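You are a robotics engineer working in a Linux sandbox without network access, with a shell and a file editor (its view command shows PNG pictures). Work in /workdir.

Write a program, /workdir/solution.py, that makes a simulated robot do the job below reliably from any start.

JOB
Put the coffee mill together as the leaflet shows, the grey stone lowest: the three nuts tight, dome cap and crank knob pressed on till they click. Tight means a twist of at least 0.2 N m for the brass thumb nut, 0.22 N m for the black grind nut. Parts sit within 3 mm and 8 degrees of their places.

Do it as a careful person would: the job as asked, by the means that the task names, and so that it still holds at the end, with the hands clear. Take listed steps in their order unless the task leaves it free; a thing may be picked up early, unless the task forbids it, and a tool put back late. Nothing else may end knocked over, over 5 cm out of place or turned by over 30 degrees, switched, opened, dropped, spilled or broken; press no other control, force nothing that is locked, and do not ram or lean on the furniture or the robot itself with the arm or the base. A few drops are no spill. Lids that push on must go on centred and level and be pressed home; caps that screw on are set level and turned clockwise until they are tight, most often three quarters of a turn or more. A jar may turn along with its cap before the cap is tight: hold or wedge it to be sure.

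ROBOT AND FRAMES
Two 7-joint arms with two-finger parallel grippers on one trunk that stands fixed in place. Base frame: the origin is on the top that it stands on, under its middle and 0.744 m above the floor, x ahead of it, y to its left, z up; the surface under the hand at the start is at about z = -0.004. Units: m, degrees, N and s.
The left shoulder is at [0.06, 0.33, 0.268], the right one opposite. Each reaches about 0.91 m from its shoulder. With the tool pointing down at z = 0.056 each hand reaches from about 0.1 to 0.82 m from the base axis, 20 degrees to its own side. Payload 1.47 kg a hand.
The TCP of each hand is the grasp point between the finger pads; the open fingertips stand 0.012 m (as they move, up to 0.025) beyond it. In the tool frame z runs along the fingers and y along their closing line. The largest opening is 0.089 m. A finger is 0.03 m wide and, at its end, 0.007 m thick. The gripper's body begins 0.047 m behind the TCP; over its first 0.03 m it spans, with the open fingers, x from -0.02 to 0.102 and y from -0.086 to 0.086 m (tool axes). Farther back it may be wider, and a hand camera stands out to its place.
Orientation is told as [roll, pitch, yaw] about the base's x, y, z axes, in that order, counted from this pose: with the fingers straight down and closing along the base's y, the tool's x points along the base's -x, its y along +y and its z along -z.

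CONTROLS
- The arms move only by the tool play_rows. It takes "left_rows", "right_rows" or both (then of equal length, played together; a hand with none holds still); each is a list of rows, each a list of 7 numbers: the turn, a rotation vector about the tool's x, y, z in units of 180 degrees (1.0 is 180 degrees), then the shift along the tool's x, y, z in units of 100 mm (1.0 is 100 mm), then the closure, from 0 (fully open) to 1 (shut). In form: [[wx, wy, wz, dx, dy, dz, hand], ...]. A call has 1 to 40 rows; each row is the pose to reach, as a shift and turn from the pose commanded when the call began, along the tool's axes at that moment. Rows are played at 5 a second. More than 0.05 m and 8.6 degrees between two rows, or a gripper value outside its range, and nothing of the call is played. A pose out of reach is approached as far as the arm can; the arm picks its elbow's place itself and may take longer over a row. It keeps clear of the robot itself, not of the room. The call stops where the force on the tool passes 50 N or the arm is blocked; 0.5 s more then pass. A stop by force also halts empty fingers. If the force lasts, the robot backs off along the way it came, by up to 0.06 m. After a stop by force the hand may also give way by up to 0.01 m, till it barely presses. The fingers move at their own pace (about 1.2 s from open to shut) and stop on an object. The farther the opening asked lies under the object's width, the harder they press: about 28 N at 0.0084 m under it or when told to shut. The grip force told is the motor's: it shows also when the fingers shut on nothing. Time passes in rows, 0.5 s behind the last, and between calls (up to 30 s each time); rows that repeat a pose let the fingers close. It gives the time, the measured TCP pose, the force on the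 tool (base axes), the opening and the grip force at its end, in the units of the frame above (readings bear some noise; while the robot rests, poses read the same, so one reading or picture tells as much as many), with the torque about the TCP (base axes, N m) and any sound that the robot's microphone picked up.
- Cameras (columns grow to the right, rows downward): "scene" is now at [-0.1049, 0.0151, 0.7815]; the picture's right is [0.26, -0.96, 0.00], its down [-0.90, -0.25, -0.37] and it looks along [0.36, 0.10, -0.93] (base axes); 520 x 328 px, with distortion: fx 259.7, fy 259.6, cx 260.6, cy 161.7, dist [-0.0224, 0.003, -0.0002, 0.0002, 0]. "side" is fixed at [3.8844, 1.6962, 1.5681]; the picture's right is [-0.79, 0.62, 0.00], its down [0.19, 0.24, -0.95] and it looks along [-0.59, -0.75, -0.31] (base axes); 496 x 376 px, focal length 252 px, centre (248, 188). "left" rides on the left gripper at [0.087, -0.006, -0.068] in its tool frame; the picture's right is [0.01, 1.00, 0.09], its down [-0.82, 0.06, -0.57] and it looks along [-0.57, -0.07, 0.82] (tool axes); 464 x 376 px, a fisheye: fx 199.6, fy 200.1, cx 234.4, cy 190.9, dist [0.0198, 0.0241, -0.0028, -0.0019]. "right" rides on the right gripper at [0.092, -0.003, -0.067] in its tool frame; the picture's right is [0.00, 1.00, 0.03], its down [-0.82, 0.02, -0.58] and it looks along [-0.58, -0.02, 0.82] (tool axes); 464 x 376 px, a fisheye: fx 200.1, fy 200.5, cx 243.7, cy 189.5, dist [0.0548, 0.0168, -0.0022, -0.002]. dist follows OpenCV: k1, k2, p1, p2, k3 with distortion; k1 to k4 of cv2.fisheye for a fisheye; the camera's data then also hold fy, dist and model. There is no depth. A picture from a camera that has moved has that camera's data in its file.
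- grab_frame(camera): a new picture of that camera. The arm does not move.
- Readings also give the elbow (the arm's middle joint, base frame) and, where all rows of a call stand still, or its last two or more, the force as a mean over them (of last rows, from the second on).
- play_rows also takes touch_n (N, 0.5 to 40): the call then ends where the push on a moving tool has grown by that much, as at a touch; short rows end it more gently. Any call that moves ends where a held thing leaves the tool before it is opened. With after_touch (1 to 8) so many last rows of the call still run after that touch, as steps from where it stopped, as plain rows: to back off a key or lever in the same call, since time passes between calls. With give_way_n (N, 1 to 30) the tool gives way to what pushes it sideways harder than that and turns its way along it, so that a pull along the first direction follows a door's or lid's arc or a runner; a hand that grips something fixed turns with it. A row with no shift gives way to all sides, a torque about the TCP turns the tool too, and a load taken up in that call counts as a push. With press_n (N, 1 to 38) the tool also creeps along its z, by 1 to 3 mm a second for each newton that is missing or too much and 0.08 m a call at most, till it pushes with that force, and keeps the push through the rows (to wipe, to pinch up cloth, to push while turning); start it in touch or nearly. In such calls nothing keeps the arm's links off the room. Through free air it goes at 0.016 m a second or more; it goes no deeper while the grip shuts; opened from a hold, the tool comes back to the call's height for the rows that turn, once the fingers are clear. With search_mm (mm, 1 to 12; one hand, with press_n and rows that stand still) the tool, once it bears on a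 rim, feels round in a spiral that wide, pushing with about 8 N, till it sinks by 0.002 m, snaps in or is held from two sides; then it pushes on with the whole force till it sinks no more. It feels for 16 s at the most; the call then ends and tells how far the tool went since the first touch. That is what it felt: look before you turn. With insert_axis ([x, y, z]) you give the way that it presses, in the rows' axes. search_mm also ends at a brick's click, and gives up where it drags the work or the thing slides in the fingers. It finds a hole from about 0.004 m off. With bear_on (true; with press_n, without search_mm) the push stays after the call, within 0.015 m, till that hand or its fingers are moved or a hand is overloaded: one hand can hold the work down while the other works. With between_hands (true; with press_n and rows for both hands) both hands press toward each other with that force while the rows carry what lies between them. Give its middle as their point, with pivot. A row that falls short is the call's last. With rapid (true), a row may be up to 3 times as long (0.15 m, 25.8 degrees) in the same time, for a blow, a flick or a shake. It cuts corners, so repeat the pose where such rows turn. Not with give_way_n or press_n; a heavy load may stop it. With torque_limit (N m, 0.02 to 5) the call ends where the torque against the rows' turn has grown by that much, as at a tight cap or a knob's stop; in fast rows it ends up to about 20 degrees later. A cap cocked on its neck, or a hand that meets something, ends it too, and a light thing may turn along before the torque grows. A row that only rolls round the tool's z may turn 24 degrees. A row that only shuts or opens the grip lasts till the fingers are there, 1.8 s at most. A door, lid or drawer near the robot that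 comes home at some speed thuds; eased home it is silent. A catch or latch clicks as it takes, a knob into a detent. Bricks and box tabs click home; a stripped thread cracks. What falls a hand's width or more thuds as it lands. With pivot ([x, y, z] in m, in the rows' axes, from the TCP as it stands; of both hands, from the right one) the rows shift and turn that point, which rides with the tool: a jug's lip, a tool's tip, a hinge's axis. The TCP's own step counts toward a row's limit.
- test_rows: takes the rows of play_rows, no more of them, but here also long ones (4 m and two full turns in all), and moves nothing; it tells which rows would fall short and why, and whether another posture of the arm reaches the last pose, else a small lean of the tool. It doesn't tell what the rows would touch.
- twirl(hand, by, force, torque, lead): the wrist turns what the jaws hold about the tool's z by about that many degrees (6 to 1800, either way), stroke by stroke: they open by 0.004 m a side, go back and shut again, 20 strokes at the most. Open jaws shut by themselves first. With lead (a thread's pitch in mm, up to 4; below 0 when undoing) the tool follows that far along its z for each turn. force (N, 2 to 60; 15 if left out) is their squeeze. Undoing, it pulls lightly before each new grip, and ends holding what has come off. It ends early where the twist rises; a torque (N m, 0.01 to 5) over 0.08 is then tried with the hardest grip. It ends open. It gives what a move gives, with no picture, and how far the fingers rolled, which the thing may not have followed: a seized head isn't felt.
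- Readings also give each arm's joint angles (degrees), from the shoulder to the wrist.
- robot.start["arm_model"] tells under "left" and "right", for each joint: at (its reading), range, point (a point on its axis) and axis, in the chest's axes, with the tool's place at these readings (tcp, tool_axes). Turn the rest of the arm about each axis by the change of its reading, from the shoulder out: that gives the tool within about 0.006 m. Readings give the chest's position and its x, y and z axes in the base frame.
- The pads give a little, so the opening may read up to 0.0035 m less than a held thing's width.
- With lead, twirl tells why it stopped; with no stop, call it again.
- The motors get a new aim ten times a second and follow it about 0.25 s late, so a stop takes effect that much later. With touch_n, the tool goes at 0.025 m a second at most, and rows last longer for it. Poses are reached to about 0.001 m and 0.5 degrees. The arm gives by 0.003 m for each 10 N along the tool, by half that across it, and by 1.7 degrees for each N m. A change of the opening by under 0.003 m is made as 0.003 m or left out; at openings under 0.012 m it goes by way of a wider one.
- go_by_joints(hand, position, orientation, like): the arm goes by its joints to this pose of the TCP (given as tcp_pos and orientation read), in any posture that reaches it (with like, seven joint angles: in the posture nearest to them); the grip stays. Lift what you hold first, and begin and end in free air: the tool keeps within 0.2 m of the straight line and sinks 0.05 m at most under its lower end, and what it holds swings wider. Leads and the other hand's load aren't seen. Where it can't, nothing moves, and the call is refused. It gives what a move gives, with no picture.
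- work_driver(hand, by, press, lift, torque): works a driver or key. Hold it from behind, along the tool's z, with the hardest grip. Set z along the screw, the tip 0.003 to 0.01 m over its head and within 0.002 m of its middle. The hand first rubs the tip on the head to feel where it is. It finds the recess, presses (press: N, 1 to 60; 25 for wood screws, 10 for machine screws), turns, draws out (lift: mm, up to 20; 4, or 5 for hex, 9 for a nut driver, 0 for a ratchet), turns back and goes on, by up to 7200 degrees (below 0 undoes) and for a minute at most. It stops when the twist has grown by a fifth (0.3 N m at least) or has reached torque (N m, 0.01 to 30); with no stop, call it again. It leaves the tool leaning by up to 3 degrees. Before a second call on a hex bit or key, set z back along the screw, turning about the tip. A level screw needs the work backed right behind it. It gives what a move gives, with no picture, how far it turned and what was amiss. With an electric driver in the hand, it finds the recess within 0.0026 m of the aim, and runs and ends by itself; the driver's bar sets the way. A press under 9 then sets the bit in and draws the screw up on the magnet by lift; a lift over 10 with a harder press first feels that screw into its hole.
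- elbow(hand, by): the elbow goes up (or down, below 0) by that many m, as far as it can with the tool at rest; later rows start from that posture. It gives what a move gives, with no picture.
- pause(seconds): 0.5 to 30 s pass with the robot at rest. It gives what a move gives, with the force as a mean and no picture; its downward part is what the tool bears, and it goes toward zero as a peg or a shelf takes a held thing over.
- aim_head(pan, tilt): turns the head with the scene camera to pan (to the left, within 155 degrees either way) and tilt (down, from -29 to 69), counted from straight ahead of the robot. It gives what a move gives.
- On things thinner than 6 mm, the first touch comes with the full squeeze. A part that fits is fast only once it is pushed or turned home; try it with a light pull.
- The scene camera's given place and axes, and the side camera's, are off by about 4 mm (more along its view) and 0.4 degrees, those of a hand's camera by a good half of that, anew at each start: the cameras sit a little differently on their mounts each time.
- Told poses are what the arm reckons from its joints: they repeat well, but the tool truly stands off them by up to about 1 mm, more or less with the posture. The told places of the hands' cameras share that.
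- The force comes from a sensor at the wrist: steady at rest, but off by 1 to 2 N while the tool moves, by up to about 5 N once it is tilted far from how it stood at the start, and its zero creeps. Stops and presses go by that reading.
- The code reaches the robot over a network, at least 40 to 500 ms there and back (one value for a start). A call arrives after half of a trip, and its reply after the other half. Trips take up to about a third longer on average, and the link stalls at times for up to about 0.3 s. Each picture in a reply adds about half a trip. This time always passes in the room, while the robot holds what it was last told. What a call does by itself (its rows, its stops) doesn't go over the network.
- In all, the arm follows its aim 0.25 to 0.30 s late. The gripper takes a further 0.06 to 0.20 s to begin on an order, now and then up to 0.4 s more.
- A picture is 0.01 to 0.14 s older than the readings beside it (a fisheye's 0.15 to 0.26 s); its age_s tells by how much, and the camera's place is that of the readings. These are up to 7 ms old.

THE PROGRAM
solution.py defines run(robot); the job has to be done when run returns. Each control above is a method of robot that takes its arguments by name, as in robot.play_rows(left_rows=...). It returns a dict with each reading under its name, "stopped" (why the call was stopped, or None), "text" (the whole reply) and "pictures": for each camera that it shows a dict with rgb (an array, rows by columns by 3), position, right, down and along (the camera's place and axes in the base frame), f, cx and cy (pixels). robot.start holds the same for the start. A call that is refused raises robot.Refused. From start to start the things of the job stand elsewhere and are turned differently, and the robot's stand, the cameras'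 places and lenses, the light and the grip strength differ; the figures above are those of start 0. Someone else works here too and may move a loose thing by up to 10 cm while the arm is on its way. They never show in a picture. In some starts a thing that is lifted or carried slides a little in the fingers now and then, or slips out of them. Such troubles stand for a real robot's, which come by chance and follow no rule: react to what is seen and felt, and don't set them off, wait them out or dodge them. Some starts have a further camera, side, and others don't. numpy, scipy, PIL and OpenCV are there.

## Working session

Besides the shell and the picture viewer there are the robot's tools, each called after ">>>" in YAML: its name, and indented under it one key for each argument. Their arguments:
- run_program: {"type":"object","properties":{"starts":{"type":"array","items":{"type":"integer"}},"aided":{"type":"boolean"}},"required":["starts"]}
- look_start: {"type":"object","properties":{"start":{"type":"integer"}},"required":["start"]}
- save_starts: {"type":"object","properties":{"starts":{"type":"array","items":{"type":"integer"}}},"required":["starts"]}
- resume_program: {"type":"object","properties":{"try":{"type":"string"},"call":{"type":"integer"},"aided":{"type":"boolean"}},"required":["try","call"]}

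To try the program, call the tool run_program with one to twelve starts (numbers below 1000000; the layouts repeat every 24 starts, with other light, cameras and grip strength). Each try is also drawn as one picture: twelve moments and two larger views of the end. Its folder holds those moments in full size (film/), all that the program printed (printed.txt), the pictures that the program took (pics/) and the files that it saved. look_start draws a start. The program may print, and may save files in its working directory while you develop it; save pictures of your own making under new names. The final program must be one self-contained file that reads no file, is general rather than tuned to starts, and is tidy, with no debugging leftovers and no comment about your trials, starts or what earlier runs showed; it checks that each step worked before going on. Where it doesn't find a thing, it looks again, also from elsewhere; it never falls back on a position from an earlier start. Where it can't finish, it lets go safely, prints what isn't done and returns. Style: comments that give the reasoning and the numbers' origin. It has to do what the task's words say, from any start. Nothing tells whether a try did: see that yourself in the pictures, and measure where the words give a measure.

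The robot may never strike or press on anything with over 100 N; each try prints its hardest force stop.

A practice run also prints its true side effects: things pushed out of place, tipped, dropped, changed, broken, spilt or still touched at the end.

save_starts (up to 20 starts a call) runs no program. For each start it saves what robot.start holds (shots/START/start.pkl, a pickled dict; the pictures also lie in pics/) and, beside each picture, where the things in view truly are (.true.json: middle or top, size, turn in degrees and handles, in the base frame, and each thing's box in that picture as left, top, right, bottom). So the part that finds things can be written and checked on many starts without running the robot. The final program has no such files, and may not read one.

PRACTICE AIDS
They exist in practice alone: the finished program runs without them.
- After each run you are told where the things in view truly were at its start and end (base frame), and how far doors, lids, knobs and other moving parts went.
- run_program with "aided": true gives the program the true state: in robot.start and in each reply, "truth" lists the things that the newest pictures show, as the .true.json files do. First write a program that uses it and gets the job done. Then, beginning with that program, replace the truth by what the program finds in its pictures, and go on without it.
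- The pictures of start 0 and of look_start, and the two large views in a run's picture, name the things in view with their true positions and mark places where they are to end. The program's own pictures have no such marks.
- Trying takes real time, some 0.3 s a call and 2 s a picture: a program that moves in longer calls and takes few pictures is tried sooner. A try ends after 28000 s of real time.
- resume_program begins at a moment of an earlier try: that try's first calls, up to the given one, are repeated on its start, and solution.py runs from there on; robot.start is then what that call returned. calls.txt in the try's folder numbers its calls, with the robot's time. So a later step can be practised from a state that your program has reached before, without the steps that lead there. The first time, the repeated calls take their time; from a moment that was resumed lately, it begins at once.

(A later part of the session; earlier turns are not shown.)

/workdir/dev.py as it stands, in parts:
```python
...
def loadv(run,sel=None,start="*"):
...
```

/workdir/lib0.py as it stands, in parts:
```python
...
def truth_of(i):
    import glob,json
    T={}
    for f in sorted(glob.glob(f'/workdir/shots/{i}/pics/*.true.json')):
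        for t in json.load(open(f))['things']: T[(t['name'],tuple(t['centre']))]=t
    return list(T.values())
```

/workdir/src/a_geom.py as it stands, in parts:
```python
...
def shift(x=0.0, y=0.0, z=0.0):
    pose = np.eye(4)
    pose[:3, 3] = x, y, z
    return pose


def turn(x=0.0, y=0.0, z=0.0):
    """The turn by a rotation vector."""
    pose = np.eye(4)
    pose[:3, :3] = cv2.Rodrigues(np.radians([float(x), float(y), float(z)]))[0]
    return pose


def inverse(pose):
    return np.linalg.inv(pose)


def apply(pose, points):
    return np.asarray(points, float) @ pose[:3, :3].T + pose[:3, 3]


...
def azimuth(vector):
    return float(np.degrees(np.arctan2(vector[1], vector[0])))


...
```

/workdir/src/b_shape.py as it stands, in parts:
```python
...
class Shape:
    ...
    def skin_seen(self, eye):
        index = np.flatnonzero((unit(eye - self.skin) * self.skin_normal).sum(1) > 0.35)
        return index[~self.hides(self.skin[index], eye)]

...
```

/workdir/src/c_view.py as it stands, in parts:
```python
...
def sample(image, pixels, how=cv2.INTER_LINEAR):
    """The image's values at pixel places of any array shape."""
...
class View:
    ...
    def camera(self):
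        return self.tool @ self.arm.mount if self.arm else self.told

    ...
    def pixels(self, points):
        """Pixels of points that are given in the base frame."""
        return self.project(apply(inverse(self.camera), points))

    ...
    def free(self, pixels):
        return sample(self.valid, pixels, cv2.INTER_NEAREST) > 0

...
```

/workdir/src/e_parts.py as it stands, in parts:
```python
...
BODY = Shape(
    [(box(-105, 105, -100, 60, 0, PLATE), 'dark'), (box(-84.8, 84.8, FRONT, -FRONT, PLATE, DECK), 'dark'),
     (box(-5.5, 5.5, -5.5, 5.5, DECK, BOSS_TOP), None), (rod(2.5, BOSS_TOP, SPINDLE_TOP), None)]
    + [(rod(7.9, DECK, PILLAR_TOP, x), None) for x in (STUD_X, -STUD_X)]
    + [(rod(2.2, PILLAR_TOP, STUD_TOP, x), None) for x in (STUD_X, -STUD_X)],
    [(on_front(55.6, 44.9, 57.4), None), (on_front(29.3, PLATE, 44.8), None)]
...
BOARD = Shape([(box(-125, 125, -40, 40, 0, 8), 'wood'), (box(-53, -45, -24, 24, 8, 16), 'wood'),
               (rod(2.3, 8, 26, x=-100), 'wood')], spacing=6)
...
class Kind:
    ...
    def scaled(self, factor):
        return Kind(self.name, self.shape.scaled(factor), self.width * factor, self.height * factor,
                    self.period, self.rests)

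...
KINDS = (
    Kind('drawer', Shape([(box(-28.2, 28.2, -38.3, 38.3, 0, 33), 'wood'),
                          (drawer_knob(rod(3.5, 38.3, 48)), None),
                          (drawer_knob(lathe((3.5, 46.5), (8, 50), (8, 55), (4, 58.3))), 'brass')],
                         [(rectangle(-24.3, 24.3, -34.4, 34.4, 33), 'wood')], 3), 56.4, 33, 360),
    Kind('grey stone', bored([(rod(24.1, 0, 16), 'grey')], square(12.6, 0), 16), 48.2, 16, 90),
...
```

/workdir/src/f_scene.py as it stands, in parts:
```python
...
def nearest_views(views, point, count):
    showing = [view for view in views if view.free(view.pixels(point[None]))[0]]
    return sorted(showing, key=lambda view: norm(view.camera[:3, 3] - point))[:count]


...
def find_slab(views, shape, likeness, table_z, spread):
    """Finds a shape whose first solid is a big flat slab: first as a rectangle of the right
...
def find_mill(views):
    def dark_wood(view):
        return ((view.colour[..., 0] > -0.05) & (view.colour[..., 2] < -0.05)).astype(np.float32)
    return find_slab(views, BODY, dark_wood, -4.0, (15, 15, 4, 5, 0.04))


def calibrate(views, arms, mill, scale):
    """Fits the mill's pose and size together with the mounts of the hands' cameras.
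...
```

```bash
cd /workdir && cat >> dev.py <<'E'
NAMES={'grounds drawer':'drawer','grey bed stone':'grey stone','white runner stone':'white stone','square drive sleeve':'sleeve','stone casing':'casing','copper hopper':'hopper','feed worm':'worm','mill crank':'crank','thrust washer':'washer','red spacer':'spacer','brass thumb nut':'thumb nut','black grind nut':'grind nut','dome cap':'cap','crank knob':'knob'}
def true_pose(t,kind):
    p=kind.shape.points; mid=(p.min(0)+p.max(0))/2
    return shift(*np.array(t['centre'])*1000)@turn(z=t['yaw']+(180 if t['tilt']>20 else 0))@turn(y=t['tilt'])@shift(*-mid)
E
cat > t1.py <<'E'
from dev import *
from f_scene import *
import collections
C=collections.defaultdict(list); S={}
for run,st in ((23,100),(23,104),(23,113),(8,0),(8,4)):
    V,arms=loadv(run,start=st); t0=time.time()
    if run==23: V=V[::2]
    q,M,s=find_mill(V); P,s=calibrate(nearest_views(V,M[:3,3],8),list(arms.values()),M,s); M=list(P.values())[0]
    qb,B,sb=find_slab(V,BOARD,lambda v:((v.colour[...,0]>.1)&(v.colour[...,2]>-.1)).astype(np.float32),M[2,3],(15,15,1,5,.04))
    print(st,q,M[:3,3],azimuth(M[:3,0]),s,'board',qb,B[:3,3],azimuth(B[:3,0]),sb,time.time()-t0); S[st]=(M,s,B,sb,{n:a.mount for n,a in arms.items()})
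    K={k.name:k.scaled(s) for k in KINDS}
    things=[(NAMES[t['name']],K[NAMES[t['name']]].shape,true_pose(t,K[NAMES[t['name']]])) for t in lib0.truth_of(st%24) if t['name'] in NAMES]
    for n,sh,p in things+[('mill',BODY.scaled(s),M),('board',BOARD.scaled(sb),B)]:
        for v in nearest_views(V,p[:3,3],4):
            i=sh.skin_seen(apply(inverse(p),v.camera[:3,3])); px=v.pixels(apply(p,sh.skin[i])); ok=v.free(px)
            for m in set(sh.material[i][ok]): C[n,str(m)].append(sample(v.colour,px)[ok&(sh.material[i]==m)])
pickle.dump(S,open('scenes.pkl','wb'))
for k,c in sorted(C.items(),key=lambda x:x[0][::-1]):
    if k[1] not in('None','hole'): a=np.vstack(c); print(k,*np.percentile(a,(10,50,90),axis=0).T)
E
python t1.py | grep -v '^ \[\|^calib'
```

```text
slab [np.float64(0.35), np.float64(0.63), np.float64(0.16), np.float64(0.16)]
slab [np.float64(0.7), np.float64(0.72), np.float64(0.26), np.float64(0.24)]
100 0.6340510033892275 [352.31 197.52  -4.91] -94.44246521069398 0.9914421485790414 board 0.720787297054932 [292.28 -65.03  -1.85] -83.42441061552393 0.9813462415182947 2.6545581817626953
slab [np.float64(0.69), np.float64(0.33), np.float64(0.12), np.float64(0.14)]
slab [np.float64(0.71), np.float64(0.68), np.float64(0.01), np.float64(0.04)]
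104 0.6866279310385972 [389.11  -0.88  -2.75] 3.996980095598558 1.037163160564347 board 0.7065556373515598 [667.72 -84.92   0.01] 168.42245281740932 1.020348927394008 2.470816135406494
slab [np.float64(0.28), np.float64(0.57), np.float64(0.12), np.float64(0.1)]
slab [np.float64(0.7), np.float64(0.7), np.float64(0.03), np.float64(0.02)]
113 0.5701065579745703 [374.58 167.04  -3.84] -132.49955982223375 1.0446332145010055 board 0.6988055452834043 [159.02   3.23  -0.36] 43.41940306945203 1.0288440644650139 2.551466464996338
slab [np.float64(0.47), np.float64(0.26), 0.0, 0.0]
slab [np.float64(0.67), np.float64(0.7), np.float64(0.37), np.float64(0.43)]
0 0.4668363397975992 [188.   150.22  -8.55] 85.6872998857391 1.0637806017675515 board 0.7018699737070209 [255.88 423.79  -8.49] -90.28067120044992 1.0580873824259847 2.2130298614501953
slab [np.float64(0.31), np.float64(0.64), np.float64(0.1), np.float64(0.13)]
slab [np.float64(0.69), np.float64(0.72), np.float64(0.41), np.float64(0.34)]
4 0.6413405791245135 [351.36 198.71 -10.42] -94.29724911664432 0.9905177675264971 board 0.7160113162400417 [291.5  -64.5   -8.67] -83.46000532831427 0.9847789188168586 2.374990940093994
('grind nut', 'black') [-0.22 -0.02  0.07] [-0.11 -0.02  0.06] [-1.48 -0.91 -0.57]
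('cap', 'brass') [-0.14  0.03  0.19] [-0.66 -0.4  -0.18] [-0.73 -0.24  0.32]
('casing', 'brass') [-0.25 -0.1   0.04] [-1.05 -0.57 -0.23] [-1.09 -0.75  0.31]
('crank', 'brass') [-0.07  0.06  0.19] [-0.74 -0.52 -0.31] [-0.62  0.16  0.63]
('drawer', 'brass') [-0.1   0.08  0.2 ] [-0.77 -0.55 -0.24] [-0.77 -0.23  0.28]
('thumb nut', 'brass') [-0.1   0.05  0.21] [-0.74 -0.51 -0.28] [-0.52  0.29  0.72]
('hopper', 'copper') [0.13 0.38 0.59] [-0.79 -0.46 -0.24] [-0.42  0.15  0.52]
('knob', 'dark') [-0.04  0.32  0.56] [-0.32 -0.18 -0.02] [-1.45 -1.04 -0.67]
('mill', 'dark') [0.16 0.36 0.52] [-0.54 -0.14  0.03] [-1.21 -0.56 -0.29]
('grey stone', 'grey') [-0.18 -0.02  0.02] [-0.04  0.04  0.07] [-1.   -0.3  -0.16]
('spacer', 'red') [0.1  0.58 1.02] [-0.2  -0.08  0.01] [-0.76 -0.35 -0.08]
('sleeve', 'steel') [0.02 0.28 0.5 ] [-0.71 -0.39 -0.09] [-0.96 -0.64 -0.16]
('washer', 'steel') [-0.05  0.02  0.13] [-0.09  0.02  0.09] [0.15 0.59 0.82]
('worm', 'steel') [-0.25 -0.13 -0.06] [-0.07 -0.01  0.06] [-0.71 -0.35  0.36]
('white stone', 'white') [-0.1  -0.02  0.02] [-0.12 -0.02  0.01] [-0.37  0.47  0.82]
('board', 'wood') [0.2  0.36 0.45] [-0.64 -0.4  -0.23] [-0.22  0.12  0.3 ]
('drawer', 'wood') [0.03 0.37 0.57] [-0.75 -0.4  -0.13] [-1.42 -0.8  -0.01]
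```

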